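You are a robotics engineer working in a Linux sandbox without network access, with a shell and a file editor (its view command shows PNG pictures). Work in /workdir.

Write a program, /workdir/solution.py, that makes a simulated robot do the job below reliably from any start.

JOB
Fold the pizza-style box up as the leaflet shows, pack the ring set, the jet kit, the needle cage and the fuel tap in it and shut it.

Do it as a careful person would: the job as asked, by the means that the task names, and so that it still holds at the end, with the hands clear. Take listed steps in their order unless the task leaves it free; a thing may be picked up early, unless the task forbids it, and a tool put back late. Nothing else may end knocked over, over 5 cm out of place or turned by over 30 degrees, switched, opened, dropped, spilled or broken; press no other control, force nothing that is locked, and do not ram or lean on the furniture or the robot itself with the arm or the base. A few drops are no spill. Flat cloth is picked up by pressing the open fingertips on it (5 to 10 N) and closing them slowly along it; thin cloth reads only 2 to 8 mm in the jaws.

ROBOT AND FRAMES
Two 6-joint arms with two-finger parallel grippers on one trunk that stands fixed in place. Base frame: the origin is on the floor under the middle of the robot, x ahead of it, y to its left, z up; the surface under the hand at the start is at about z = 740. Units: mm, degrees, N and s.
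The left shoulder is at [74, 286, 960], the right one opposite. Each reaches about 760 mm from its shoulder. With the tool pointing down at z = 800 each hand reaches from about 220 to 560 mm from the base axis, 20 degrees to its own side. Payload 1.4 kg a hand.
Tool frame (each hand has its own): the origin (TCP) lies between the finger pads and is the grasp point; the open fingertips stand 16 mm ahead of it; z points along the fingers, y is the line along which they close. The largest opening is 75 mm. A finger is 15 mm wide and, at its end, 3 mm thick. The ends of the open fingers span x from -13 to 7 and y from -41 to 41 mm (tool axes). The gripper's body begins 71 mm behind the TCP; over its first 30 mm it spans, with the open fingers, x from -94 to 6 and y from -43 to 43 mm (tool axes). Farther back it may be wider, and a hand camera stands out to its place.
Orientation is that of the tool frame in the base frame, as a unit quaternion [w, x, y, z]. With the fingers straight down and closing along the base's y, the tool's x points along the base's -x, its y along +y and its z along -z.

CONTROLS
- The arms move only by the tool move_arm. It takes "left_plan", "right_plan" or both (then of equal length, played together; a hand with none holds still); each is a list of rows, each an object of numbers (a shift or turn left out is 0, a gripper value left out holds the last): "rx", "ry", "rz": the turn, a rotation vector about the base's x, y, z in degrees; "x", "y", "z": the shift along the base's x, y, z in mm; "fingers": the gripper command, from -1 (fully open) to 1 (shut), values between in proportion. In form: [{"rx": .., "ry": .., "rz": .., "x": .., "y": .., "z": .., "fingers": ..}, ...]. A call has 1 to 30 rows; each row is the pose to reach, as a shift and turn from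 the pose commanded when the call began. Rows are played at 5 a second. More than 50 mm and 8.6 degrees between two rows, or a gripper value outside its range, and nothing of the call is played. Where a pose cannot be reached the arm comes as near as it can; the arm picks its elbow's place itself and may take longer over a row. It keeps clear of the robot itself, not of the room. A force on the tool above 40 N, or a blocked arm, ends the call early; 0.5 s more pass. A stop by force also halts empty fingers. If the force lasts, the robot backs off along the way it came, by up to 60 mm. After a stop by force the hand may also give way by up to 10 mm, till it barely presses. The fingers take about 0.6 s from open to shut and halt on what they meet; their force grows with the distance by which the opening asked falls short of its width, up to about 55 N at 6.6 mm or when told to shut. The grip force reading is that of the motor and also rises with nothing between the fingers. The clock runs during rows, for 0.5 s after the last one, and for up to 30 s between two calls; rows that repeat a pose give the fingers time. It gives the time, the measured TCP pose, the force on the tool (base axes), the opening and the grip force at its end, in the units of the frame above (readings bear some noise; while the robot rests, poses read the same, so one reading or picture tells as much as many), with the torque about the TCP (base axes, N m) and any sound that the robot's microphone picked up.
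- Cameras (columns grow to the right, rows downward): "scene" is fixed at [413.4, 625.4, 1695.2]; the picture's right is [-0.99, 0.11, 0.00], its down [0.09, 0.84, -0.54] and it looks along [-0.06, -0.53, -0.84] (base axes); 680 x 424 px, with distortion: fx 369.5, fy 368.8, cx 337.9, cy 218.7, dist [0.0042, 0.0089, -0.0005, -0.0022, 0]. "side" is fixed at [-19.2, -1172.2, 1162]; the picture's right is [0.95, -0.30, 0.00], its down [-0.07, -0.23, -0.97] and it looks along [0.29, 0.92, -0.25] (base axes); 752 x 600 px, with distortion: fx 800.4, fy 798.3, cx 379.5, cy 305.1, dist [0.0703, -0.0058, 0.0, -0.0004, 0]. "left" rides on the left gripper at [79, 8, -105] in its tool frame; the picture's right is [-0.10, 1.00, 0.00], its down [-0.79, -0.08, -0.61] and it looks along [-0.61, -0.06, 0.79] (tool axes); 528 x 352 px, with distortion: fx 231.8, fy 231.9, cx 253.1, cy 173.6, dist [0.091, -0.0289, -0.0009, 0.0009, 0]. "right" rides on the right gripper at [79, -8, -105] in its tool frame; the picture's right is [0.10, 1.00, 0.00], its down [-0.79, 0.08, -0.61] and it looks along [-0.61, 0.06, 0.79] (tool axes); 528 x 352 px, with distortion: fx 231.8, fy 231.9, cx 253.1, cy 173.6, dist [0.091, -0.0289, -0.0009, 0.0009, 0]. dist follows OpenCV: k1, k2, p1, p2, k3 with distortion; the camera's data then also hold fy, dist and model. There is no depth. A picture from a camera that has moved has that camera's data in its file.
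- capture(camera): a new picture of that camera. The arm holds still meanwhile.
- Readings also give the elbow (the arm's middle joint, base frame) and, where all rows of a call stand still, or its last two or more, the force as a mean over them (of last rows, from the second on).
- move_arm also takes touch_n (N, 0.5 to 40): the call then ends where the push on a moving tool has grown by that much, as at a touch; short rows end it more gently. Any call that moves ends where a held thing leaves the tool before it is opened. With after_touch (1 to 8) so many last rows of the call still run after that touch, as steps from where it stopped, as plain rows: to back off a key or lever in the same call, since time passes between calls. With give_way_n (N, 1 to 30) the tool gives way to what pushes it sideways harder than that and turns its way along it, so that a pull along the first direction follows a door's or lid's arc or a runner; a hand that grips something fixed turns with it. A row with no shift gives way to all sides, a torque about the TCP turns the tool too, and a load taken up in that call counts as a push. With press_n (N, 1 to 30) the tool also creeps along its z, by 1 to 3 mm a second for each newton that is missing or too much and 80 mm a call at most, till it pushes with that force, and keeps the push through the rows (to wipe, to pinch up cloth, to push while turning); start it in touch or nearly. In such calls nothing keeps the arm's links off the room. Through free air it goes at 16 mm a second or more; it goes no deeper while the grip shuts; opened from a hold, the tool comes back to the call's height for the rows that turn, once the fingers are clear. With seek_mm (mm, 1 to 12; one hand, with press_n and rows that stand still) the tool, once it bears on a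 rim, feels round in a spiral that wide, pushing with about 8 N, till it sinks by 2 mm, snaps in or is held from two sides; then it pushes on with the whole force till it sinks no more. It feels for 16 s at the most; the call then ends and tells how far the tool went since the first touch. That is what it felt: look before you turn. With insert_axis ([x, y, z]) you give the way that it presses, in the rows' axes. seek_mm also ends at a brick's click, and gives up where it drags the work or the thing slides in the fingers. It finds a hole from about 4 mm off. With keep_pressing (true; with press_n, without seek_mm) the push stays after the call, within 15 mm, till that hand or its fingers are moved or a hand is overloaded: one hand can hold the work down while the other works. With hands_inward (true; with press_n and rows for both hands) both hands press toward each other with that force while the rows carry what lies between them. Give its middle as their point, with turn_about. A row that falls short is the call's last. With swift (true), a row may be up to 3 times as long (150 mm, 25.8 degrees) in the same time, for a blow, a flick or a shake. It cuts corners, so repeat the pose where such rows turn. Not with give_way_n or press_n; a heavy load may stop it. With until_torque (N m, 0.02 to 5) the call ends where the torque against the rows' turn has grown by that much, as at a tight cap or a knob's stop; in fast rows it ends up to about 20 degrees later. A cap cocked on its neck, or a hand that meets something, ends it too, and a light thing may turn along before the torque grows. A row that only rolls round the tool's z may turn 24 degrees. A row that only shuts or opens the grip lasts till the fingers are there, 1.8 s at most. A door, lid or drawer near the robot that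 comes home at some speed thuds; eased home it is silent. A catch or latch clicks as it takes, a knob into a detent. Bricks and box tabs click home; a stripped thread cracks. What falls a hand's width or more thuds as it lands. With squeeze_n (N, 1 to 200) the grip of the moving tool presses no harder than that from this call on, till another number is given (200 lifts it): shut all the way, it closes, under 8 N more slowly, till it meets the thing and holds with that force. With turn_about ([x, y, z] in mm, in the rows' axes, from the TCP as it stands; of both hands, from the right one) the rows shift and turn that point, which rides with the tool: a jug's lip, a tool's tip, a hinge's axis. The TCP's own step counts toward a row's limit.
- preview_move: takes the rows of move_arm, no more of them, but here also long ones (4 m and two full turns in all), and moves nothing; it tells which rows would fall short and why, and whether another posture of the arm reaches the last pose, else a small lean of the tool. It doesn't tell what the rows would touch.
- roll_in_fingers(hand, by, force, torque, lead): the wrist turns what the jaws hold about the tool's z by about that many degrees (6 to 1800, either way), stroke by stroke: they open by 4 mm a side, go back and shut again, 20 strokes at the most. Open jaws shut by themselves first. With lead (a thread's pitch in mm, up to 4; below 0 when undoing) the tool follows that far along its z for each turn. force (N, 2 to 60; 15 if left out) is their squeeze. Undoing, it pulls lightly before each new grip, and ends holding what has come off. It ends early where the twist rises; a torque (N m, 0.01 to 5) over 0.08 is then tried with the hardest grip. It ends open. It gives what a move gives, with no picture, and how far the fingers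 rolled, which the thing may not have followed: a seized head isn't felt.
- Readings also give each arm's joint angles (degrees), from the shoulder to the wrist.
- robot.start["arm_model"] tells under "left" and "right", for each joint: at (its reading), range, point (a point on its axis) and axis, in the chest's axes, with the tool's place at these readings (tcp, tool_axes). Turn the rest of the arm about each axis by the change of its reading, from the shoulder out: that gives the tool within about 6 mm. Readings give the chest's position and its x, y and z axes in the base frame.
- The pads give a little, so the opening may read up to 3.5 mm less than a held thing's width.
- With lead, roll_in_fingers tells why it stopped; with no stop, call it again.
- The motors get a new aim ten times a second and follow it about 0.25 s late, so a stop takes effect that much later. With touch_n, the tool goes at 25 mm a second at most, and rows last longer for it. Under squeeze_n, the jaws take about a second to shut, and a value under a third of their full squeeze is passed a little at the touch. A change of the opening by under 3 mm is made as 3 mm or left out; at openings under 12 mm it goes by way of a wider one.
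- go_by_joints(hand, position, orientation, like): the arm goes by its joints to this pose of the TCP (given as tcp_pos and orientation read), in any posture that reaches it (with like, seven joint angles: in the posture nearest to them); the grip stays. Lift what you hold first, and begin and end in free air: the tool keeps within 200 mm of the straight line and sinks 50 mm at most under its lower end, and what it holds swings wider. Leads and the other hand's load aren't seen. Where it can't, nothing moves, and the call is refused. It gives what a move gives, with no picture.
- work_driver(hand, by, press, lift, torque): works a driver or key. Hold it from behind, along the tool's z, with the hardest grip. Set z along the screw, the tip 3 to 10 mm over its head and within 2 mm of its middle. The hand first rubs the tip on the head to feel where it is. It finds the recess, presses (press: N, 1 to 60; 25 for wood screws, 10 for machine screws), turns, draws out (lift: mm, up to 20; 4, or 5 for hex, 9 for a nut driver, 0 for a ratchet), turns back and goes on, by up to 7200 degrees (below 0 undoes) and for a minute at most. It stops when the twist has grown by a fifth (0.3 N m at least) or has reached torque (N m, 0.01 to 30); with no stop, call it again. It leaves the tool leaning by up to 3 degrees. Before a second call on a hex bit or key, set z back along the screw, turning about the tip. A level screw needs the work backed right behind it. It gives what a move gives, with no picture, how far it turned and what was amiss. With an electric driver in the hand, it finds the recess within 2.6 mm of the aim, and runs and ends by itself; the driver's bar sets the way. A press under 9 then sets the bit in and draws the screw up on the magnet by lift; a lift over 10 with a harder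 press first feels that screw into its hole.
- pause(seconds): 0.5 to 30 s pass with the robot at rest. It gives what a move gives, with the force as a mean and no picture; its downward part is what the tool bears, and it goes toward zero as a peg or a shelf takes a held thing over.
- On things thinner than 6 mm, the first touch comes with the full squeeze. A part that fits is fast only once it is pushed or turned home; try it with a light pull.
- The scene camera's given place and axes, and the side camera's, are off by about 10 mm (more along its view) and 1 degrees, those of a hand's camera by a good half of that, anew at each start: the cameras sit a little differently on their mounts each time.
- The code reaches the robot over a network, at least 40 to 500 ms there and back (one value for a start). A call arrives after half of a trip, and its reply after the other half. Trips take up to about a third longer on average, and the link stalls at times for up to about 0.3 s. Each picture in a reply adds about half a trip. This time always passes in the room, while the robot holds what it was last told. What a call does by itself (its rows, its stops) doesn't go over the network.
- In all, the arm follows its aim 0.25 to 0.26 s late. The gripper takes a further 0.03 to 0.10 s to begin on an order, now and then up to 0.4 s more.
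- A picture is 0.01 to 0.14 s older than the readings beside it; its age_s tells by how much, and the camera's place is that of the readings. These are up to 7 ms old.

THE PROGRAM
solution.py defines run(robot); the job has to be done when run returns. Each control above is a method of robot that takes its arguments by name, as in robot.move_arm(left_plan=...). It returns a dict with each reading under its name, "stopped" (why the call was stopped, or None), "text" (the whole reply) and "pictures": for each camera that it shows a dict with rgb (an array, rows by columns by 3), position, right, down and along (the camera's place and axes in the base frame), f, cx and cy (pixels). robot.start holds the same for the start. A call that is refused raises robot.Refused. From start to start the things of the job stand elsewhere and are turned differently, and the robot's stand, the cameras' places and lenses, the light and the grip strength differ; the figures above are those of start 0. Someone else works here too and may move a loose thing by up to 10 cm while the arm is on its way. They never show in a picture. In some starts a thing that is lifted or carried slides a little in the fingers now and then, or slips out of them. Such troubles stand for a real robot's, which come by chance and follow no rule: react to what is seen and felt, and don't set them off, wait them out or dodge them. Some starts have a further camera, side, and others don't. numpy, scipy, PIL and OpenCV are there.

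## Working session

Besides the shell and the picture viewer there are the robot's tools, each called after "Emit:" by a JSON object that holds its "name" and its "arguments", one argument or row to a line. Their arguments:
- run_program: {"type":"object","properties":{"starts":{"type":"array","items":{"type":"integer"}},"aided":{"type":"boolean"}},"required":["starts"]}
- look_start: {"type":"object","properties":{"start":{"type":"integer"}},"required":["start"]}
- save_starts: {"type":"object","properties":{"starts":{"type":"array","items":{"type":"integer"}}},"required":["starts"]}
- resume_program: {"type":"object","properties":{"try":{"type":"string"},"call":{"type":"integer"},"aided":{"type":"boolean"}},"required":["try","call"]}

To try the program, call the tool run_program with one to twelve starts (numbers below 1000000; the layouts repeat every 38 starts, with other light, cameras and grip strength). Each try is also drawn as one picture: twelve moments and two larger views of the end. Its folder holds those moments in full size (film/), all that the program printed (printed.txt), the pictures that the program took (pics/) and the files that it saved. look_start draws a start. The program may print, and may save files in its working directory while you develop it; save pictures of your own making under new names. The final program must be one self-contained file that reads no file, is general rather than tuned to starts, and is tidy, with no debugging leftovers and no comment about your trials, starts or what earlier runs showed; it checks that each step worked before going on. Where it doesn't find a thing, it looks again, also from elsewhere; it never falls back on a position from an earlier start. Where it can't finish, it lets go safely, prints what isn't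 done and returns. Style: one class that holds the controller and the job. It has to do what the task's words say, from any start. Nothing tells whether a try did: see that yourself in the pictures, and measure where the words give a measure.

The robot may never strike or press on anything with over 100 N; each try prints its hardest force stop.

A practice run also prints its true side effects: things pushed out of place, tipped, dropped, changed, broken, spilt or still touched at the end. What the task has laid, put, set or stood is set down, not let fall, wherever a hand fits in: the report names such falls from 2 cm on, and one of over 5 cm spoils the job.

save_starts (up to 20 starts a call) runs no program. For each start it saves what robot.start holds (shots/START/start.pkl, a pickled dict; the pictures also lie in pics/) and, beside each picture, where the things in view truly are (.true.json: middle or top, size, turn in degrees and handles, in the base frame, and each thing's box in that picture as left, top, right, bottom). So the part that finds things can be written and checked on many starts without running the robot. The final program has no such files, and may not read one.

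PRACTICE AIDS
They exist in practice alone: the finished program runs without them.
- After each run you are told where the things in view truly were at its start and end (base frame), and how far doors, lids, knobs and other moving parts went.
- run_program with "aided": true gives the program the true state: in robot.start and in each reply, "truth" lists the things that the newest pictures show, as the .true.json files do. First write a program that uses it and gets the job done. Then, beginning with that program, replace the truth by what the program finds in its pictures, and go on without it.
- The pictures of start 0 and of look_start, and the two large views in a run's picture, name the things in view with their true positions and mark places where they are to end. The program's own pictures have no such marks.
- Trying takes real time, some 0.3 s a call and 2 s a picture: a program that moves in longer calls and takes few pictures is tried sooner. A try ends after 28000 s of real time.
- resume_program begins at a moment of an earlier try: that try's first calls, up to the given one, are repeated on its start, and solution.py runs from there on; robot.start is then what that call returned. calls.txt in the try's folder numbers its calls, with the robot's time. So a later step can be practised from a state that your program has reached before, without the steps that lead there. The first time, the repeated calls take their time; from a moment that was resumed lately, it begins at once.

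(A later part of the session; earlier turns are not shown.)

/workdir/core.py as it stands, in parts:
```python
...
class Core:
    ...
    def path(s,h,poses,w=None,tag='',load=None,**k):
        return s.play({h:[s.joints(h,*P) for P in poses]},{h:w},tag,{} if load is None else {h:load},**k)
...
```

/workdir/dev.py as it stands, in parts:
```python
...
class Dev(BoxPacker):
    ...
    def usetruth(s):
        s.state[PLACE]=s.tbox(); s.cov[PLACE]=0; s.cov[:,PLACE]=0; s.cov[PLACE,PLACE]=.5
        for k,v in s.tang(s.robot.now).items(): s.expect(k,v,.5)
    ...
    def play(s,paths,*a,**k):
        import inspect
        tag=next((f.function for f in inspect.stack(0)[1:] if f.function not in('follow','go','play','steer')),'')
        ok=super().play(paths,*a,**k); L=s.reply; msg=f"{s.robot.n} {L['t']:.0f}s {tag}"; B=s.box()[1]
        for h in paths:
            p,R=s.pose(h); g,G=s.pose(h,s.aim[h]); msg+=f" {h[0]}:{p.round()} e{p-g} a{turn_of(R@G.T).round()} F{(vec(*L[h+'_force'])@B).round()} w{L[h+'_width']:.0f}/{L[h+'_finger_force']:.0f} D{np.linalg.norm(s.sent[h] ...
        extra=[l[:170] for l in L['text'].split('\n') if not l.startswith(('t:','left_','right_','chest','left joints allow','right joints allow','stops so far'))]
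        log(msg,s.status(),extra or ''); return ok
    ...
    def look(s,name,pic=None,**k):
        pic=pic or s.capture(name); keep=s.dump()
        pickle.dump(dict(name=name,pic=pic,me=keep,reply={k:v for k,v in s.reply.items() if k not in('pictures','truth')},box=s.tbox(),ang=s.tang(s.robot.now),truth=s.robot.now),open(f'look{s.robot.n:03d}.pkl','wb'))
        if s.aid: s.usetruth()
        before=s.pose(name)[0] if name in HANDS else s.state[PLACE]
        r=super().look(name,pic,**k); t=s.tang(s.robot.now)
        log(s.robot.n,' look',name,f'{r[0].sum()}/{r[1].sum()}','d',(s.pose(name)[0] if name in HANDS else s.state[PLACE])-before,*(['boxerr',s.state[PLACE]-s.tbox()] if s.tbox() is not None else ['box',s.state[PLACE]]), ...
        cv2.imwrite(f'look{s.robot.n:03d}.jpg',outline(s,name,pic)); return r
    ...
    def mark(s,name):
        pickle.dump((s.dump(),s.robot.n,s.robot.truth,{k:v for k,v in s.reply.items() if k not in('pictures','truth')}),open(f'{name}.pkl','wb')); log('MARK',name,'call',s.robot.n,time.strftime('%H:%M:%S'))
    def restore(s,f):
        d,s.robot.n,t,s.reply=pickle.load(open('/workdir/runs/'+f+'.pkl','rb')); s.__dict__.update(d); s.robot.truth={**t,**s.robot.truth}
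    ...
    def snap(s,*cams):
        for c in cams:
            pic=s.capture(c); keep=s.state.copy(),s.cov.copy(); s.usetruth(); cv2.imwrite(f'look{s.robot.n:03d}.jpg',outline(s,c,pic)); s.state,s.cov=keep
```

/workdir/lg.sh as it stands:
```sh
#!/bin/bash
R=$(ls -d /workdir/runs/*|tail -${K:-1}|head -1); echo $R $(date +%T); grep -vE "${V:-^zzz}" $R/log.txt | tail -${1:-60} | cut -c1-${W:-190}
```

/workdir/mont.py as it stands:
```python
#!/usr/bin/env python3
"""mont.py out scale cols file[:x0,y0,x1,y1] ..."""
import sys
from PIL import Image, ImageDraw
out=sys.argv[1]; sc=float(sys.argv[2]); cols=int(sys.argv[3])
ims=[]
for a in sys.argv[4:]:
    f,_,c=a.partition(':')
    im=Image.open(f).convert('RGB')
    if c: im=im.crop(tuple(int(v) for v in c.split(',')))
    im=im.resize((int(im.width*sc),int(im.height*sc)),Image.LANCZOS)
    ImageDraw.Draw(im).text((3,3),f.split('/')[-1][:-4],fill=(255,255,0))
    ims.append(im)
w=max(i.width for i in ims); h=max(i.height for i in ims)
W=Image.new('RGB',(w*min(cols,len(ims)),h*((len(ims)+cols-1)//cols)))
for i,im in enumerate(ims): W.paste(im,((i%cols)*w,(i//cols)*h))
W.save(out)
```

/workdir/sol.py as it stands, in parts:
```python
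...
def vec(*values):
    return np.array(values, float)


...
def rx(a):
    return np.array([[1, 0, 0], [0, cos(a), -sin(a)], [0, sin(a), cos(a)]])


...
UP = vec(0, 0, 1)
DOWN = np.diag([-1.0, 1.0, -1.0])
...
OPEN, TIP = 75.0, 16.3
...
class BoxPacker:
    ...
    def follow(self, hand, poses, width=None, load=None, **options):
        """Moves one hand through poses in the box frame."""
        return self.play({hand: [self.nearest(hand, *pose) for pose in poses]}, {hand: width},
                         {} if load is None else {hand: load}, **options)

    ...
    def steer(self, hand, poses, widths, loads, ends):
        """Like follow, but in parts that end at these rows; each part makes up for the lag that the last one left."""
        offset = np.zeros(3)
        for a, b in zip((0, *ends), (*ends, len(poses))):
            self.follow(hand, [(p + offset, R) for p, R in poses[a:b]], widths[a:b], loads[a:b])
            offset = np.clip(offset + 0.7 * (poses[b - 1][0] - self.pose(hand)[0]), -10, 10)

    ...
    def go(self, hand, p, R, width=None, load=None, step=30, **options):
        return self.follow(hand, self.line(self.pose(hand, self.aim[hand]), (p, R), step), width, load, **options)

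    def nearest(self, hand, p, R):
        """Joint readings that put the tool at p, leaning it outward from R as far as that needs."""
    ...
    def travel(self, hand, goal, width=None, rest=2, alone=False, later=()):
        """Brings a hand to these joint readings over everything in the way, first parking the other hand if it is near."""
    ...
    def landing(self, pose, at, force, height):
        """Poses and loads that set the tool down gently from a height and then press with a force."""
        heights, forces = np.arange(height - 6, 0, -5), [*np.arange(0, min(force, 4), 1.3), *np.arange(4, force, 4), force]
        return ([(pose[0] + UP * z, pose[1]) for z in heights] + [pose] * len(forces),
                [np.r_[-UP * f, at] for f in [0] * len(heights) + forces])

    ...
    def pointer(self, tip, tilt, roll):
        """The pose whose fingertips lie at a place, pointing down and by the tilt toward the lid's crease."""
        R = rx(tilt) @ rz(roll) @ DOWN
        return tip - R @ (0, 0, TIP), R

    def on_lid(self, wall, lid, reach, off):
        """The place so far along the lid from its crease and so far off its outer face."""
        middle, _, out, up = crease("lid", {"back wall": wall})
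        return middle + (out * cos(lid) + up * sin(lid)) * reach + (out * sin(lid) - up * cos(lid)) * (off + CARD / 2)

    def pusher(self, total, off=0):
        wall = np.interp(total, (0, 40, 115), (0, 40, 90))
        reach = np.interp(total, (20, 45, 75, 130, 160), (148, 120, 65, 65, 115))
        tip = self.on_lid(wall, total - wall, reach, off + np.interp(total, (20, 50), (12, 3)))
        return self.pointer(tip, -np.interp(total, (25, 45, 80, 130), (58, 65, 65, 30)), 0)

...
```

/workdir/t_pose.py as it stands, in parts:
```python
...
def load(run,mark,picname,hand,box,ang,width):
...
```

```bash
cd /workdir; ./lg.sh 40; ls runs/059_start7; ls v; cat start0/pics/000_scene.true.json | python3 -c "
import json,sys
d=json.load(sys.stdin)
for t in d['things']: print(json.dumps(t)[:420])
"
```

```text
/workdir/runs/059_start7 11:35:25
start 11:31:44
337 834s travel l:[-1 346 50] e[-0.7 0.5 -1.9] a[0 0 0] F[-4 -5 2] w0/44 D8 | 396 33 7 LID=-1
338 836s get_behind l:[-1 298 46] e[-0.6 -2.3 -0.3] a[0 0 -1] F[6 4 -4] w0/45 D7 | 396 33 7
339 840s stand_lid l:[0 80 123] e[0.2 2.2 -0.8] a[0 0 0] F[-7 4 1] w0/44 D5 | 396 33 7 BW=90 LID=16
340 842s stand_lid l:[1 257 104] e[1 2.5 -0.2] a[0 0 0] F[-6 -4 2] w0/44 D4 | 396 33 7 LID=2
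341 look right 36/62 d [6.5 4.1 5.8] boxerr [-0.1 -0.1 -0.1] | 396 33 7
342 845s let_go r:[12 -45 51] e[3.8 1.2 1.2] a[1 -1 0] F[-1 -1 -2] w0/43 D15 | 396 33 7
343 846s stand_lid r:[17 -53 105] e[5.7 2 3.1] a[1 -2 0] F[-1 1 -4] w0/42 D13 | 396 33 7
MARK stood call 343 11:32:14
344 848s travel r:[-1 -130 53] e[-1.2 -2.9 -2.7] a[-1 0 0] F[0 1 2] w0/43 D6 | 396 33 7 BW=33
345 look right 71/107 d [-2.7 1.4 -0.4] boxerr [0. -0.1 0. ] | 396 33 7
346 850s shut r:[-1 -109 46] e[-0.6 1 -0.3] a[0 0 0] F[-6 0 2] w0/42 D6 | 396 33 7
347 853s shut l:[0 74 121] e[0.3 3.7 -0.4] a[1 0 0] F[-7 4 0] w0/44 D6 | 396 31 6 LBE=90 BW=90 LID=19
348 855s shut l:[1 60 117] e[1 6.8 -2.1] a[1 0 0] F[-7 6 0] w0/44 D8 | 396 31 6 LID=31
350 857s shut l:[-1 33 117] e[-0.7 7 -2.4] a[1 0 0] F[-8 5 1] w0/44 D14 | 396 30 6 LID=47
352 859s shut l:[0 -4 105] e[-0.4 3.1 -1 ] a[1 1 0] F[-8 5 1] w0/45 D11 | 396 30 6 LID=66
MARK tuck call 353 11:32:43
354 862s shut r:[1 -96 86] e[1.1 -10.2 -4.1] a[-2 0 -1] F[6 -4 -1] w0/42 D16 | 399 27 6 FL=84
356 864s shut l:[2 -12 96] e[2.1 1.1 8.5] a[0 0 0] F[1 2 7] w0/44 D21 r:[2 -96 65] e[1.5 -6.5 -7.8] a[-2 -1 0] F[1 0 1] w0/42 D6 | 399 26 6 LID=71 FL=88
357 865s shut r:[1 -151 105] e[1 -3.1 -0.3] a[0 -1 0] F[-1 2 -4] w0/43 D15 | 400 23 6 LID=74 FL=64
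359 868s shut l:[2 -19 72] e[2.3 -3.9 10.9] a[-1 0 0] F[1 3 7] w0/44 D24 | 400 23 6 LID=85 FL=48
361 871s shut l:[2 -13 174] e[2 2.1 5.3] a[0 0 0] F[-2 -1 -4] w0/44 D9 | 403 7 6 BW=73 LID=58 FL=62
calls.txt
film
film.png
log.txt
look341.jpg
look341.pkl
look345.jpg
look345.pkl
look349.jpg
look351.jpg
look353.jpg
look355.jpg
look358.jpg
look360.jpg
look362.jpg
look363.jpg
pics
printed.txt
solution.py
stood.pkl
tuck.pkl
id.pkl
leaf.png
m.pngcat: start0/pics/000_scene.true.json: No such file or directory
Traceback (most recent call last):
  File "<string>", line 3, in <module>
    d=json.load(sys.stdin)
json.decoder.JSONDecodeError: Expecting value: line 1 column 1 (char 0)
```

```bash
cd /workdir; python3 - <<'E'
import json
d=json.load(open('shots/7/pics/000_scene.true.json'))
for k,v in d.items():
    if k!='things': print(k,str(v)[:300])
for t in d['things']: print(json.dumps(t)[:330])
E
python3 mont.py v/m.png 0.5 3 runs/059_start7/look35[1358].jpg runs/059_start7/look36[02].jpg
```

```text
time_s 0.0
{"name": "pizza-style box", "centre": [380.0, 66.0, 741.0], "size": [173.0, 183.0, 3.0], "yaw": 10.0, "tilt": 0, "foot_top_z": [740.0, 743.0], "box": [280, 203, 374, 276]}
{"name": "ring set", "centre": [274.0, -379.0, 749.0], "size": [54.0, 54.0, 18.0], "yaw": 7.0, "tilt": 0, "foot_top_z": [740.0, 758.0]}
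{"name": "pizza-style box inside", "top": [379.0, 67.0, 743.0], "size": [146.0, 146.0], "yaw": 10.0}
{"name": "jet kit", "centre": [302.0, -273.0, 750.0], "size": [60.0, 42.0, 20.0], "yaw": 102.0, "tilt": 0, "foot_top_z": [740.0, 760.0]}
{"name": "needle cage", "centre": [389.0, -245.0, 750.0], "size": [45.0, 40.0, 20.0], "yaw": -100.0, "tilt": 0, "foot_top_z": [740.0, 760.0], "box": [386, 158, 392, 170]}
{"name": "fuel tap", "centre": [463.0, -367.0, 750.0], "size": [66.0, 46.0, 21.0], "yaw": -101.0, "tilt": 0, "foot_top_z": [740.0, 761.0]}
{"name": "pizza-style box left side", "centre": [270.0, 47.0, 741.0], "moves": "turns", "axis": [-0.17, 0.99, 0.0], "pivot": [294.0, 51.0, 741.0], "now": 0.0, "shut_open": [90.0, 0.0], "box": [350, 221, 392, 281]}
{"name": "pizza-style box left front ear", "centre": [289.0, -69.0, 741.0], "handles": [[303.0, -89.0, 741.0]], "moves": "turns", "axis": [-0.99, -0.17, 0.0], "pivot": [284.0, -40.0, 741.0], "now": -0.0, "shut_open": [90.0, 0.0], "box": [375, 205, 396, 225]}
{"name": "pizza-style box front wall", "centre": [399.0, -49.0, 741.0], "moves": "turns", "axis": [-0.99, -0.17, 0.0], "pivot": [395.0, -25.0, 741.0], "now": -0.0, "shut_open": [90.0, 0.0], "box": [311, 191, 380, 220]}
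{"name": "pizza-style box wall top", "centre": [403.0, -77.0, 741.0], "moves": "turns", "axis": [-0.99, -0.17, 0.0], "pivot": [403.0, -73.0, 741.0], "now": -0.0, "shut_open": [90.0, 0.0], "box": [320, 190, 379, 207]}
{"name": "pizza-style box inner wall", "centre": [408.0, -104.0, 741.0], "handles": [[411.0, -119.0, 741.0]], "moves": "turns", "axis": [-0.99, -0.17, 0.0], "pivot": [404.0, -80.0, 741.0], "now": 0.0, "shut_open": [90.0, 0.0], "box": [321, 180, 383, 205]}
{"name": "pizza-style box left back ear", "centre": [251.0, 161.0, 741.0], "handles": [[257.0, 184.0, 741.0]], "moves": "turns", "axis": [0.99, 0.17, 0.0], "pivot": [255.0, 134.0, 741.0], "now": 0.0, "shut_open": [90.0, 0.0], "box": [343, 274, 370, 299]}
{"name": "pizza-style box back wall", "centre": [360.0, 180.0, 741.0], "moves": "turns", "axis": [0.99, 0.17, 0.0], "pivot": [364.0, 156.0, 741.0], "now": -0.0, "shut_open": [90.0, 0.0], "box": [271, 253, 349, 292]}
{"name": "pizza-style box right side", "centre": [489.0, 84.0, 741.0], "moves": "turns", "axis": [0.17, -0.99, 0.0], "pivot": [465.0, 80.0, 741.0], "now": 0.0, "shut_open": [90.0, 0.0], "box": [262, 199, 311, 253]}
{"name": "pizza-style box right front ear", "centre": [508.0, -32.0, 741.0], "handles": [[508.0, -55.0, 741.0]], "moves": "turns", "axis": [-0.99, -0.17, 0.0], "pivot": [504.0, -3.0, 741.0], "now": -0.0, "shut_open": [90.0, 0.0], "box": [295, 186, 319, 204]}
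{"name": "pizza-style box right back ear", "centre": [470.0, 198.0, 741.0], "handles": [[462.0, 218.0, 741.0]], "moves": "turns", "axis": [0.99, 0.17, 0.0], "pivot": [475.0, 171.0, 741.0], "now": 0.0, "shut_open": [90.0, 0.0], "box": [255, 247, 279, 270]}
```

View /workdir/v/m.png

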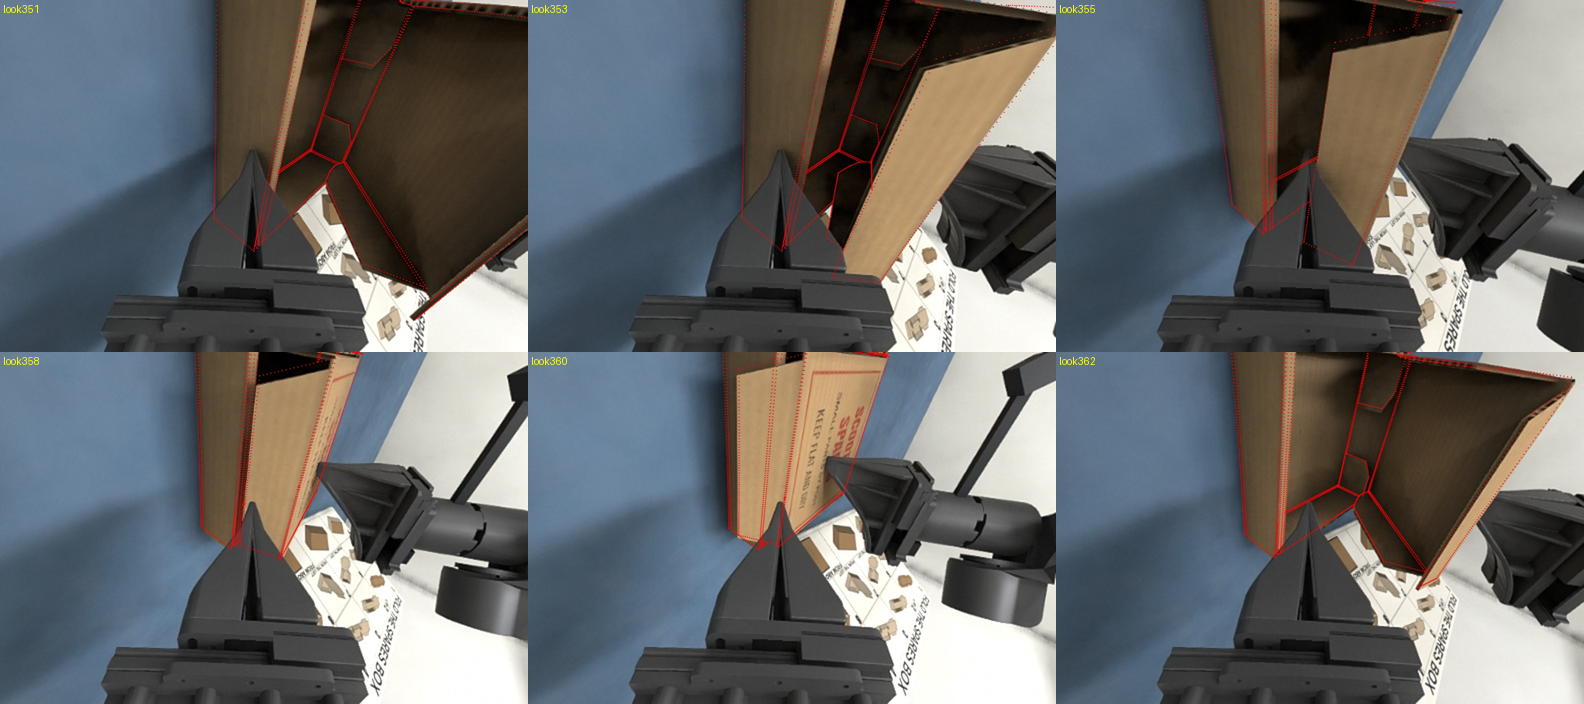

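View /workdir/v/leaf.png

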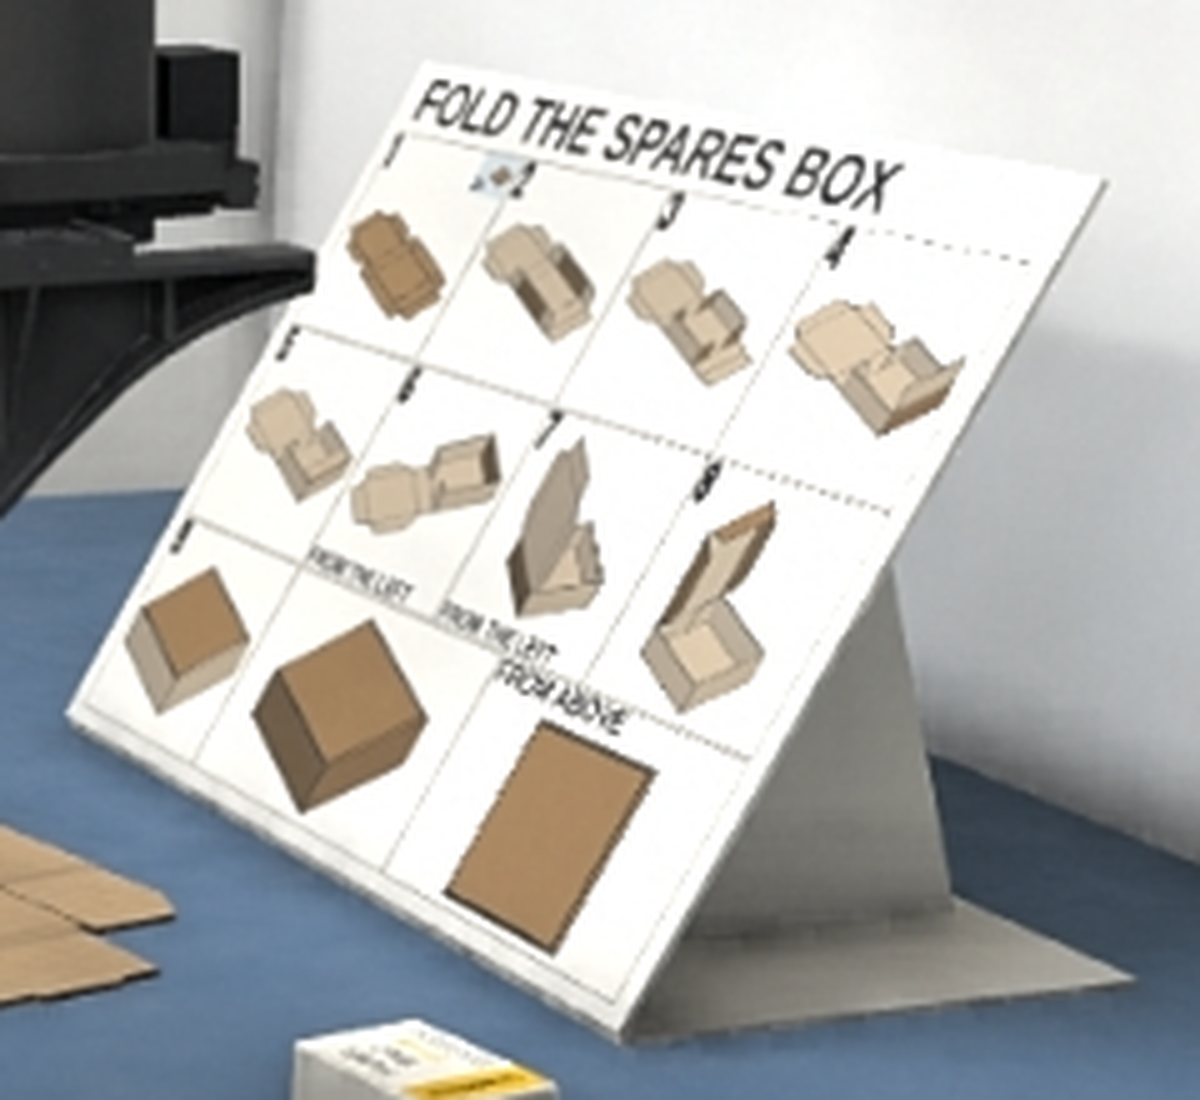

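```bash
cd /workdir; cat > solution.py <<'E'
import sys; sys.path.insert(0,'/workdir')
from dev import *
def run(robot):
    s=Dev(robot); s.restore('059_start7/tuck'); s.aid and s.usetruth()
    s.follow("right", [s.pointer(vec(0, y, z), 50, 0) for y, z in ((-105, 40), (-118, 58), (-120, 78), (-118, 96), (-105, 97))])
    s.follow("left", [s.pusher(a) for a in (163,165)])
    s.snap("right")
    s.steer("right", [s.pointer(vec(0, y, z), 50, 0) for y, z in ((-95, 96), (-85, 94), (-76, 92), (-70, 91), (-68,90))],[0]*5,[np.zeros(6)]*5,(3,))
    s.snap("right")
    for steps in ([(168, 84,-64), (171, 78,-65)], [(174, 72,-67),(177,67,-68)]):
        s.play({"left": [s.nearest("left", *s.pusher(a)) for a, _,_ in steps],
               "right": [s.nearest("right", *s.pointer(vec(0, y, z), 50, 0)) for a, z,y in steps]})
        s.snap("right")
    s.go("right", *s.pointer(vec(0, -125, 85), 50, 0))
    s.snap("right")
    s.mark('in')
    s.follow("left", [s.pusher(a) for a in (179, 182, 185, 188)])
    s.snap("right")
    s.follow("left", [s.pusher(a) for a in (191, 194,197)])
    s.snap("right")
    p, R = s.pusher(180)
    s.follow("left", [(p + UP * z, R) for z in (-20,-10,0,5, 15, 30, 60, 100)], load=np.zeros(6), rest=5)
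    s.snap("right", "scene")
E
```

```text
(no output)
```

Emit:
{"name": "resume_program", "arguments": {
  "try": "059_start7",
  "call": 353,
  "aided": true
}}

```text
start 7: the program ran to its end; ended at 881 s after 19 calls; force stops 0; side effects: po box lid is still touched; picture: runs/060_start7/film.png
truly, at the start (base frame, mm): pizza-style box middle [380.0, 66.0, 741.0], turned 10.0 degrees; ring set middle [274.0, -379.0, 749.0], turned 7.0 degrees; pizza-style box inside top [379.0, 67.0, 743.0], turned 10.0 degrees; jet kit middle [302.0, -273.0, 750.0], turned 102.0 degrees; needle cage middle [389.0, -245.0, 750.0], turned -100.0 degrees; fuel tap middle [463.0, -367.0, 750.0], turned -101.0 degrees; pizza-style box left side middle [270.0, 47.0, 741.0], turned to 0.0 degrees (shut 90.0, open 0.0); pizza-style box left front ear middle [289.0, -69.0, 741.0], turned to -0.0 degrees (shut 90.0, open 0.0); pizza-style box front wall middle [399.0, -49.0, 741.0], turned to -0.0 degrees (shut 90.0, open 0.0); pizza-style box wall top middle [403.0, -77.0, 741.0], turned to -0.0 degrees (shut 90.0, open 0.0); pizza-style box inner wall middle [408.0, -104.0, 741.0], turned to 0.0 degrees (shut 90.0, open 0.0); pizza-style box left back ear middle [251.0, 161.0, 741.0], turned to 0.0 degrees (shut 90.0, open 0.0); pizza-style box back wall middle [360.0, 180.0, 741.0], turned to -0.0 degrees (shut 90.0, open 0.0); pizza-style box right side middle [489.0, 84.0, 741.0], turned to 0.0 degrees (shut 90.0, open 0.0); pizza-style box right front ear middle [508.0, -32.0, 741.0], turned to -0.0 degrees (shut 90.0, open 0.0); pizza-style box right back ear middle [470.0, 198.0, 741.0], turned to 0.0 degrees (shut 90.0, open 0.0)
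truly, at the end (base frame, mm): pizza-style box middle [400.0, 29.0, 741.0], turned 6.0 degrees; ring set middle [274.0, -379.0, 749.0], turned 7.0 degrees; pizza-style box inside top [400.0, 31.0, 743.0], turned 6.0 degrees; jet kit middle [302.0, -273.0, 750.0], turned 102.0 degrees; needle cage middle [389.0, -246.0, 750.0], turned -99.0 degrees; fuel tap middle [463.0, -367.0, 750.0], turned -101.0 degrees; pizza-style box lid flap middle [404.0, -15.0, 912.0], turned to 31.6 degrees (shut 90.0, open 0.0); pizza-style box wall top middle [409.0, -59.0, 791.0], turned to 89.5 degrees (shut 90.0, open 0.0); pizza-style box lid middle [396.0, 67.0, 849.0], turned to 58.6 degrees (shut 90.0, open 0.0); pizza-style box front wall middle [409.0, -62.0, 766.0], turned to 89.4 degrees (shut 90.0, open 0.0); pizza-style box inner wall middle [408.0, -55.0, 766.0], turned to 89.7 degrees (shut 90.0, open 0.0); pizza-style box right lid wing middle [479.0, 60.0, 837.0], turned to 90.1 degrees (shut 90.0, open 0.0); pizza-style box left lid wing middle [315.0, 44.0, 837.0], turned to 87.1 degrees (shut 90.0, open 0.0); pizza-style box left side middle [313.0, 21.0, 766.0], turned to 89.2 degrees (shut 90.0, open 0.0); pizza-style box right side middle [486.0, 38.0, 766.0], turned to 89.3 degrees (shut 90.0, open 0.0); pizza-style box back wall middle [390.0, 125.0, 766.0], turned to 78.2 degrees (shut 90.0, open 0.0)
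truly, parts that move: pizza-style box left side turns from 90 (shut) to 0 (open) degrees: 0 at the start, 0 to 89.3 on the way, 89.2 at the end; pizza-style box left front ear turns from 90 (shut) to 0 (open) degrees: -0 at the start, -0 to -0 on the way, -0 at the end; pizza-style box front wall turns from 90 (shut) to 0 (open) degrees: -0 at the start, -0 to 89.4 on the way, 89.4 at the end; pizza-style box wall top turns from 90 (shut) to 0 (open) degrees: -0 at the start, -0 to 90 on the way, 89.5 at the end; pizza-style box inner wall turns from 90 (shut) to 0 (open) degrees: 0 at the start, 0 to 89.7 on the way, 89.7 at the end; pizza-style box left back ear turns from 90 (shut) to 0 (open) degrees: 0 at the start, 0 to 90.3 on the way, 90.3 at the end; pizza-style box back wall turns from 90 (shut) to 0 (open) degrees: -0 at the start, -0 to 90.5 on the way, 78.2 at the end; pizza-style box right side turns from 90 (shut) to 0 (open) degrees: 0 at the start, 0 to 89.4 on the way, 89.3 at the end
```

```bash
cd /workdir; ./lg.sh 40; python3 mont.py v/m.png 0.5 3 $(ls -d runs/*|tail -1)/look*.jpg
```

```text
/workdir/runs/060_start7 11:39:37
start 11:37:24
354 861s run r:[0 -119 108] e[0.2 -1.1 0.2] a[0 0 0] F[5 -1 -1] w0/42 D6 | 398 28 6
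355 863s run l:[1 -10 99] e[1.4 0.5 0.4] a[0 0 0] F[2 1 3] w0/45 D12 | 398 24 6 LID=70
357 865s run r:[1 -91 103] e[0.7 -2.7 0.6] a[0 0 0] F[1 -2 3] w0/42 D13 | 398 30 6 LID=72 FL=86
358 866s run r:[0 -82 101] e[0.7 -2.9 1.3] a[0 0 0] F[0 -2 3] w0/42 D14 | 396 39 6 LID=73
360 868s run l:[1 -11 92] e[0.6 2.3 5.1] a[0 0 0] F[0 3 5] w0/45 D18 r:[0 -81 90] e[0 -3.7 1.3] a[0 0 0] F[1 -1 3] w0/43 D12 | 396 41 6 LID=76
362 870s run l:[1 -11 91] e[0.5 3.5 16.2] a[0 0 0] F[-2 5 12] w0/45 D29 r:[0 -85 78] e[0.1 -4.3 0.3] a[0 0 0] F[1 -2 5] w0/43 D11 | 396 41 6
364 872s run r:[3 -141 97] e[3.3 -3.4 1 ] a[0 -1 0] F[0 1 -3] w0/42 D13 | 399 35 6 LID=82 FL=65
MARK in call 365 11:37:58
366 874s run l:[3 -20 69] e[3.3 -5.3 16.4] a[-2 0 0] F[0 2 10] w0/44 D31 | 399 35 6 LID=87 FL=33
368 876s run l:[2 -20 65] e[2.1 -8.9 29.3] a[-5 1 -1] F[-1 3 14] w0/45 D42 | 399 35 6 LID=88 FL=8
370 880s run l:[0 -16 175] e[0.4 -0.8 6.1] a[-1 -1 0] F[-1 1 -3] w0/44 D8 | 400 29 6 BW=78 LID=59 FL=32
```

View /workdir/v/m.png

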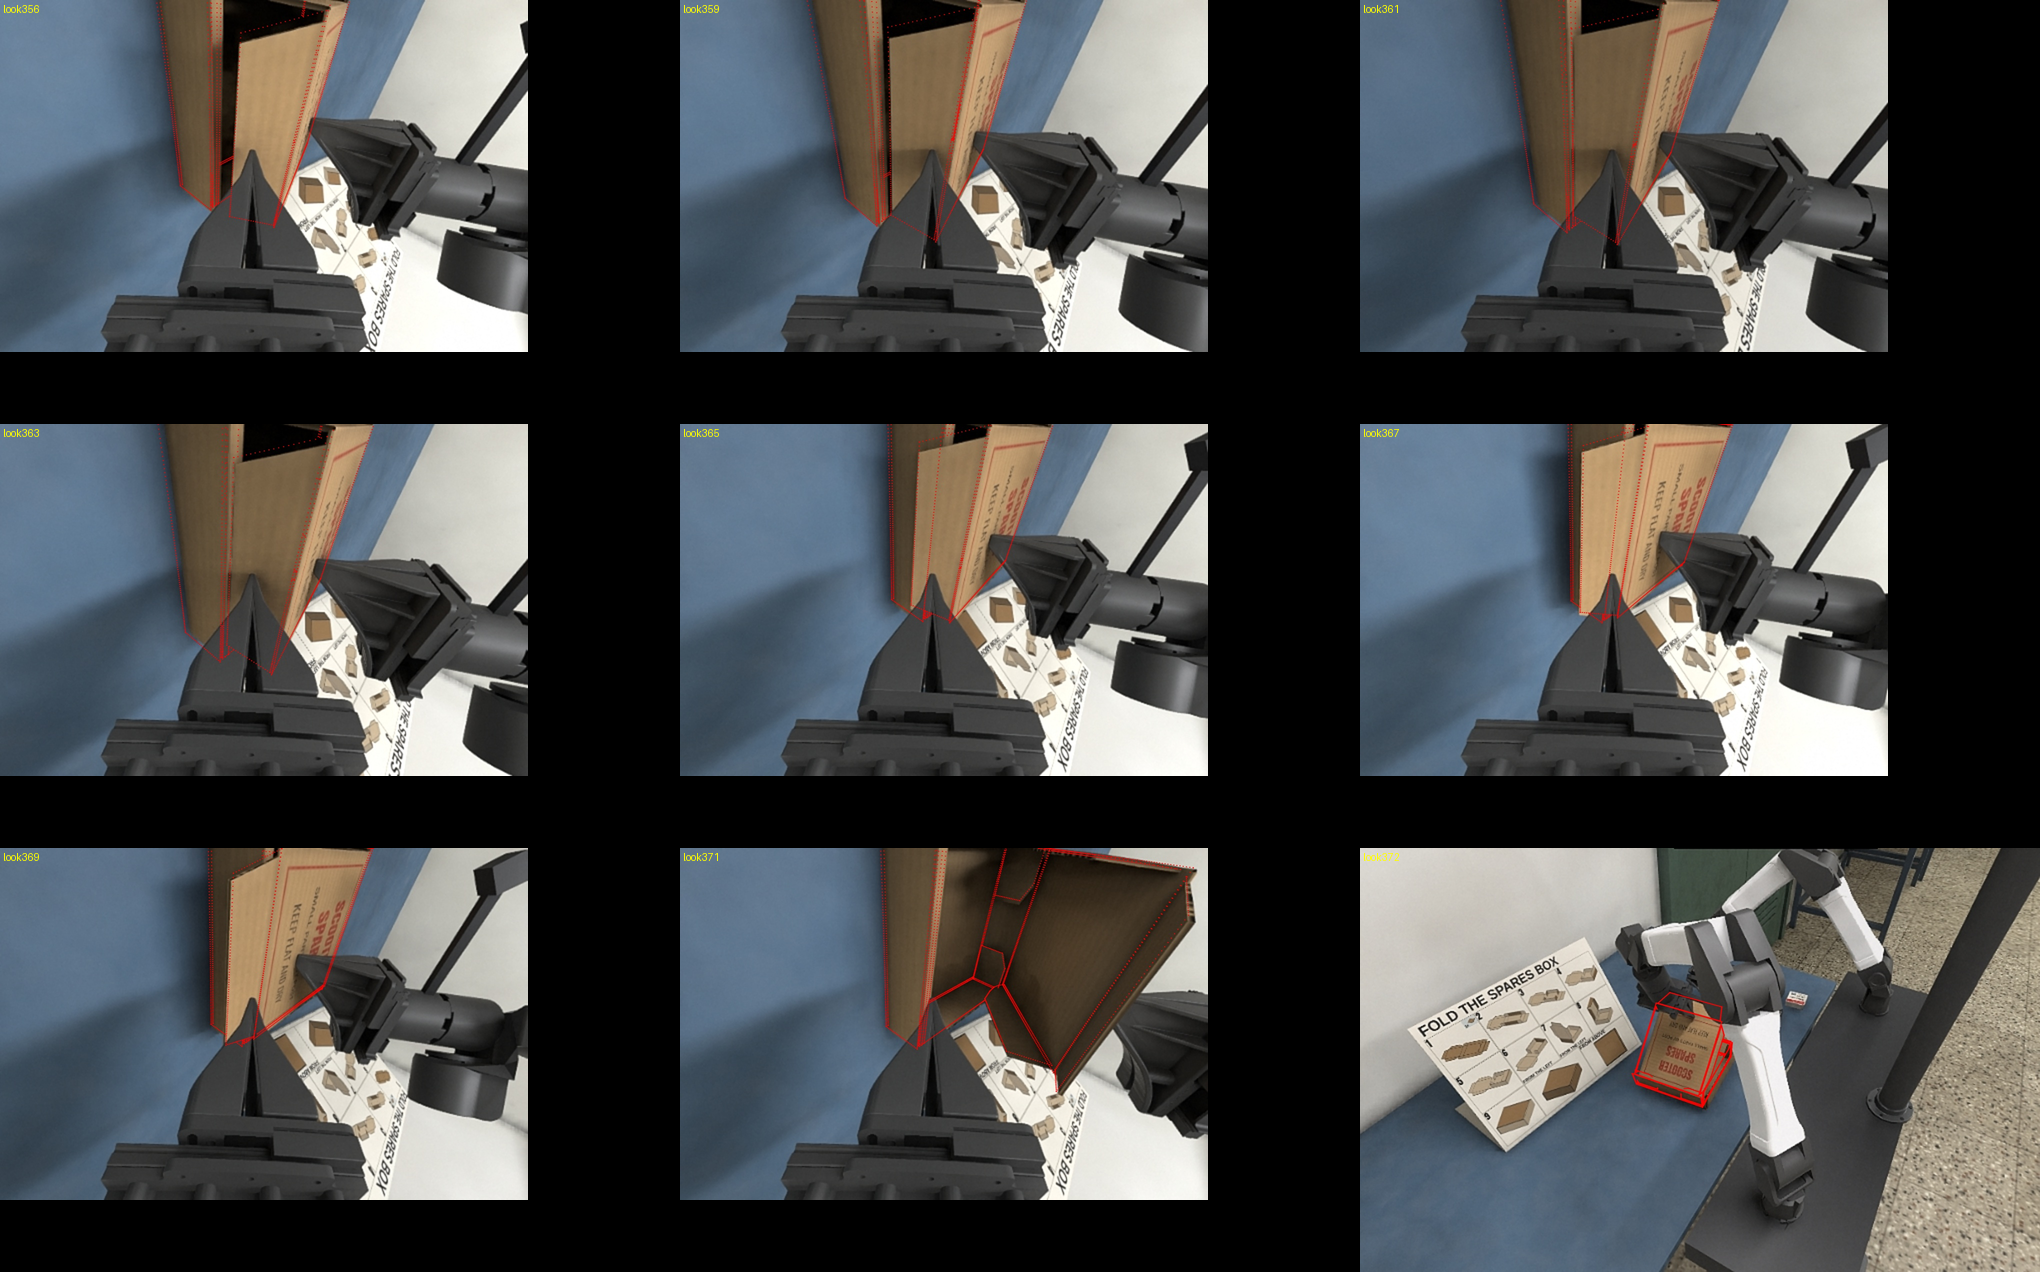

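```bash
cd /workdir
cat > solution.py <<'E'
import sys; sys.path.insert(0,'/workdir')
from dev import *
def clamp(s,lid):
    front=s.on_lid(90,lid,65,2)
    tilt=np.degrees(np.arccos((96-front[1])/75))
    R=rx(-tilt)@DOWN
    return front-R@(0,-37.5,TIP),R
def run(robot):
    s=Dev(robot); s.restore('059_start7/stood'); s.aid and s.usetruth()
    s.holder = "left"
    s.travel("right", s.nearest("right", *s.pointer(vec(0, -115, 45), 50, 0)))
    s.look("right")
    s.go("right", *s.pointer(vec(0, -97, 36), 50, 0), free=True)
    s.follow("left", [s.pusher(a) for a in np.linspace(45, 122, 11)])
    P=[]
    for lid,w in ((38,15),(44,30),(50,45),(56,60),(62,75),(68,75),(72,75)):
        p,R=clamp(s,lid)
        if w<75: R=rx(-38)@DOWN; p=s.on_lid(90,lid,65,2)-R@(0,-w/2,TIP)
        P.append((p,R,w))
    s.follow("left",[x[:2] for x in P],[x[2] for x in P])
    s.snap("right"); s.mark('clamp')
    s.follow("right", [s.pointer(vec(0, y, z), t, 0) for y, z,t in ((-105, 42,45), (-115, 55,37), (-115, 62,30), (-110, 62,25))],free=True)
    s.snap("right")
    ld=np.r_[0,4,0,0,0,TIP]
    s.steer("right", [s.pointer(vec(0, y, 62), 25, 0) for y in (-100,-90,-82,-76,-74)],[0]*5,[ld*k for k in (0,.3,.6,1,1)],(3,))
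    s.snap("right")
    s.follow("left",[clamp(s,a) for a in (75,78,81)],load=[np.r_[0,0,-f,0,-37,TIP] for f in (3,6,9)])
    s.snap("right")
    s.go("right", *s.pointer(vec(0, -120, 85), 25, 0),load=np.zeros(6))
    s.snap("right")
    s.mark('in')
    s.follow("left",[clamp(s,a) for a in (84,87,90)],load=np.r_[0,0,-9,0,-37,TIP])
    s.snap("right")
    s.go("right", *s.pointer(vec(0, -70, 80), 20, 0))
    s.follow("right", *(lambda a,b:(a,None,b))(*s.landing(s.pointer(vec(0,-70,53),20,0),vec(0,0,TIP),14,22)),rest=3)
    s.snap("right")
    s.follow("right", [s.pointer(vec(0,-70-z,53+z),20,0) for z in (0,0,10,30,60)],load=np.zeros(6))
    p, R = clamp(s,90)
    s.follow("left", [(p + vec(0,.4,1) * z, R) for z in (0,5, 15, 30, 60, 100,140)], load=np.zeros(6), rest=5)
    s.snap("right", "scene")
E
```

```text
(no output)
```

Emit:
{"name": "resume_program", "arguments": {
  "try": "059_start7",
  "call": 343,
  "aided": true
}}

```text
start 7: the program ran to its end; ended at 881 s after 24 calls; force stops 0; side effects: none; picture: runs/061_start7/film.png
truly, at the start (base frame, mm): pizza-style box middle [380.0, 66.0, 741.0], turned 10.0 degrees; ring set middle [274.0, -379.0, 749.0], turned 7.0 degrees; pizza-style box inside top [379.0, 67.0, 743.0], turned 10.0 degrees; jet kit middle [302.0, -273.0, 750.0], turned 102.0 degrees; needle cage middle [389.0, -245.0, 750.0], turned -100.0 degrees; fuel tap middle [463.0, -367.0, 750.0], turned -101.0 degrees; pizza-style box left side middle [270.0, 47.0, 741.0], turned to 0.0 degrees (shut 90.0, open 0.0); pizza-style box left front ear middle [289.0, -69.0, 741.0], turned to -0.0 degrees (shut 90.0, open 0.0); pizza-style box front wall middle [399.0, -49.0, 741.0], turned to -0.0 degrees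 (shut 90.0, open 0.0); pizza-style box wall top middle [403.0, -77.0, 741.0], turned to -0.0 degrees (shut 90.0, open 0.0); pizza-style box inner wall middle [408.0, -104.0, 741.0], turned to 0.0 degrees (shut 90.0, open 0.0); pizza-style box left back ear middle [251.0, 161.0, 741.0], turned to 0.0 degrees (shut 90.0, open 0.0); pizza-style box back wall middle [360.0, 180.0, 741.0], turned to -0.0 degrees (shut 90.0, open 0.0); pizza-style box right side middle [489.0, 84.0, 741.0], turned to 0.0 degrees (shut 90.0, open 0.0); pizza-style box right front ear middle [508.0, -32.0, 741.0], turned to -0.0 degrees (shut 90.0, open 0.0); pizza-style box right back ear middle [470.0, 198.0, 741.0], turned to 0.0 degrees (shut 90.0, open 0.0)
truly, at the end (base frame, mm): pizza-style box middle [394.0, 38.0, 741.0], turned 6.0 degrees; ring set middle [274.0, -379.0, 749.0], turned 7.0 degrees; jet kit middle [302.0, -273.0, 750.0], turned 102.0 degrees; needle cage middle [389.0, -246.0, 750.0], turned -99.0 degrees; fuel tap middle [463.0, -367.0, 750.0], turned -101.0 degrees; pizza-style box wall top middle [403.0, -50.0, 791.0], turned to 89.7 degrees (shut 90.0, open 0.0); pizza-style box lid flap middle [402.0, -41.0, 776.0], turned to 88.4 degrees (shut 90.0, open 0.0); pizza-style box front wall middle [404.0, -53.0, 766.0], turned to 89.4 degrees (shut 90.0, open 0.0); pizza-style box lid middle [393.0, 46.0, 793.0], turned to 90.9 degrees (shut 90.0, open 0.0); pizza-style box back wall middle [383.0, 131.0, 766.0], turned to 87.3 degrees (shut 90.0, open 0.0); pizza-style box right back ear middle [443.0, 133.0, 766.0], turned to 89.4 degrees (shut 90.0, open 0.0); pizza-style box left back ear middle [325.0, 120.0, 766.0], turned to 89.4 degrees (shut 90.0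, open 0.0); pizza-style box right lid wing middle [475.0, 51.0, 774.0], turned to 89.9 degrees (shut 90.0, open 0.0); pizza-style box right side middle [480.0, 48.0, 766.0], turned to 89.5 degrees (shut 90.0, open 0.0); pizza-style box left lid wing middle [311.0, 33.0, 774.0], turned to 87.8 degrees (shut 90.0, open 0.0); pizza-style box left side middle [307.0, 29.0, 766.0], turned to 89.5 degrees (shut 90.0, open 0.0)
truly, parts that move: pizza-style box left side turns from 90 (shut) to 0 (open) degrees: 0 at the start, 0 to 89.5 on the way, 89.5 at the end; pizza-style box left front ear turns from 90 (shut) to 0 (open) degrees: -0 at the start, -0 to 89.6 on the way, 89.6 at the end; pizza-style box front wall turns from 90 (shut) to 0 (open) degrees: -0 at the start, -0 to 89.4 on the way, 89.4 at the end; pizza-style box wall top turns from 90 (shut) to 0 (open) degrees: -0 at the start, -0 to 90 on the way, 89.7 at the end; pizza-style box inner wall turns from 90 (shut) to 0 (open) degrees: 0 at the start, 0 to 89.4 on the way, 89.4 at the end; pizza-style box left back ear turns from 90 (shut) to 0 (open) degrees: 0 at the start, 0 to 90.6 on the way, 89.4 at the end; pizza-style box back wall turns from 90 (shut) to 0 (open) degrees: -0 at the start, -0 to 90.5 on the way, 87.3 at the end; pizza-style box right side turns from 90 (shut) to 0 (open) degrees: 0 at the start, 0 to 89.6 on the way, 89.5 at the end
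```

```bash
cd /workdir; ./lg.sh 40; python3 mont.py v/m.png 0.4 4 $(ls -d runs/*|tail -1)/look*.jpg
```

```text
/workdir/runs/061_start7 11:44:47
start 11:42:24
344 848s travel r:[-2 -130 53] e[-2.4 -2.9 -2.2] a[0 0 0] F[-1 1 2] w0/42 D6 | 396 33 7 BW=33
345 look right 81/115 d [-3.8 1.5 -0.8] boxerr [0.1 -0.1 0.1] | 396 33 7
346 850s run r:[-2 -109 45] e[-2.3 0.2 -1 ] a[0 0 0] F[-6 -1 2] w0/42 D8 | 396 33 7
347 853s run l:[1 76 121] e[0.8 5.2 -0.4] a[0 0 0] F[-6 5 1] w0/45 D7 | 396 30 6 LBE=90 BW=90 LID=17
348 856s run l:[1 69 75] e[0.6 -2.8 5.7] a[-2 0 0] F[-7 3 2] w75/0 D10 | 397 30 6 LID=59
MARK clamp call 349 11:42:47
350 858s run r:[-2 -116 77] e[-2.1 1 0 ] a[1 0 0] F[-8 -1 0] w0/43 D5 | 397 30 6
352 860s run r:[-3 -87 75] e[-2.6 1.6 -1.9] a[0 0 0] F[-9 -5 0] w0/43 D16 | 397 30 6 FL=77
353 862s run r:[0 -73 79] e[-1.4 8.7 0.4] a[1 0 0] F[-9 -4 0] w0/43 D13 | 397 30 7 FL=100
355 864s run l:[1 73 59] e[1.1 4.2 -4 ] a[1 0 0] F[-4 3 9] w75/0 D40 | 397 31 6 RBE=89 BW=86 LID=81 FL=117
357 866s run r:[1 -128 101] e[1 -1.4 1.1] a[0 0 0] F[6 2 -1] w0/42 D8 | 393 40 6 BW=88 LID=94 FL=87
MARK in call 358 11:43:18
359 868s run l:[-1 77 47] e[-0.6 9.7 -8.2] a[2 0 0] F[-6 5 11] w75/0 D30 | 393 40 6 RBE=91 BW=90 LID=92 FL=90
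361 870s run r:[-3 -73 96] e[-2.7 2.1 0.8] a[0 0 1] F[-8 -2 0] w0/43 D7 | 393 40 6
362 874s run r:[-2 -78 59] e[-1.6 -2.5 -9.8] a[-1 0 0] F[0 1 18] w0/42 D66 | 393 39 6
364 876s run r:[3 -137 132] e[3.4 -1.5 4.2] a[0 -1 0] F[-1 1 -3] w0/43 D11 | 393 39 6
365 880s run l:[-1 125 199] e[-0.5 1.1 4.6] a[0 0 0] F[-2 0 -4] w75/0 D9 | 394 38 6 RBE=89 BW=87
```

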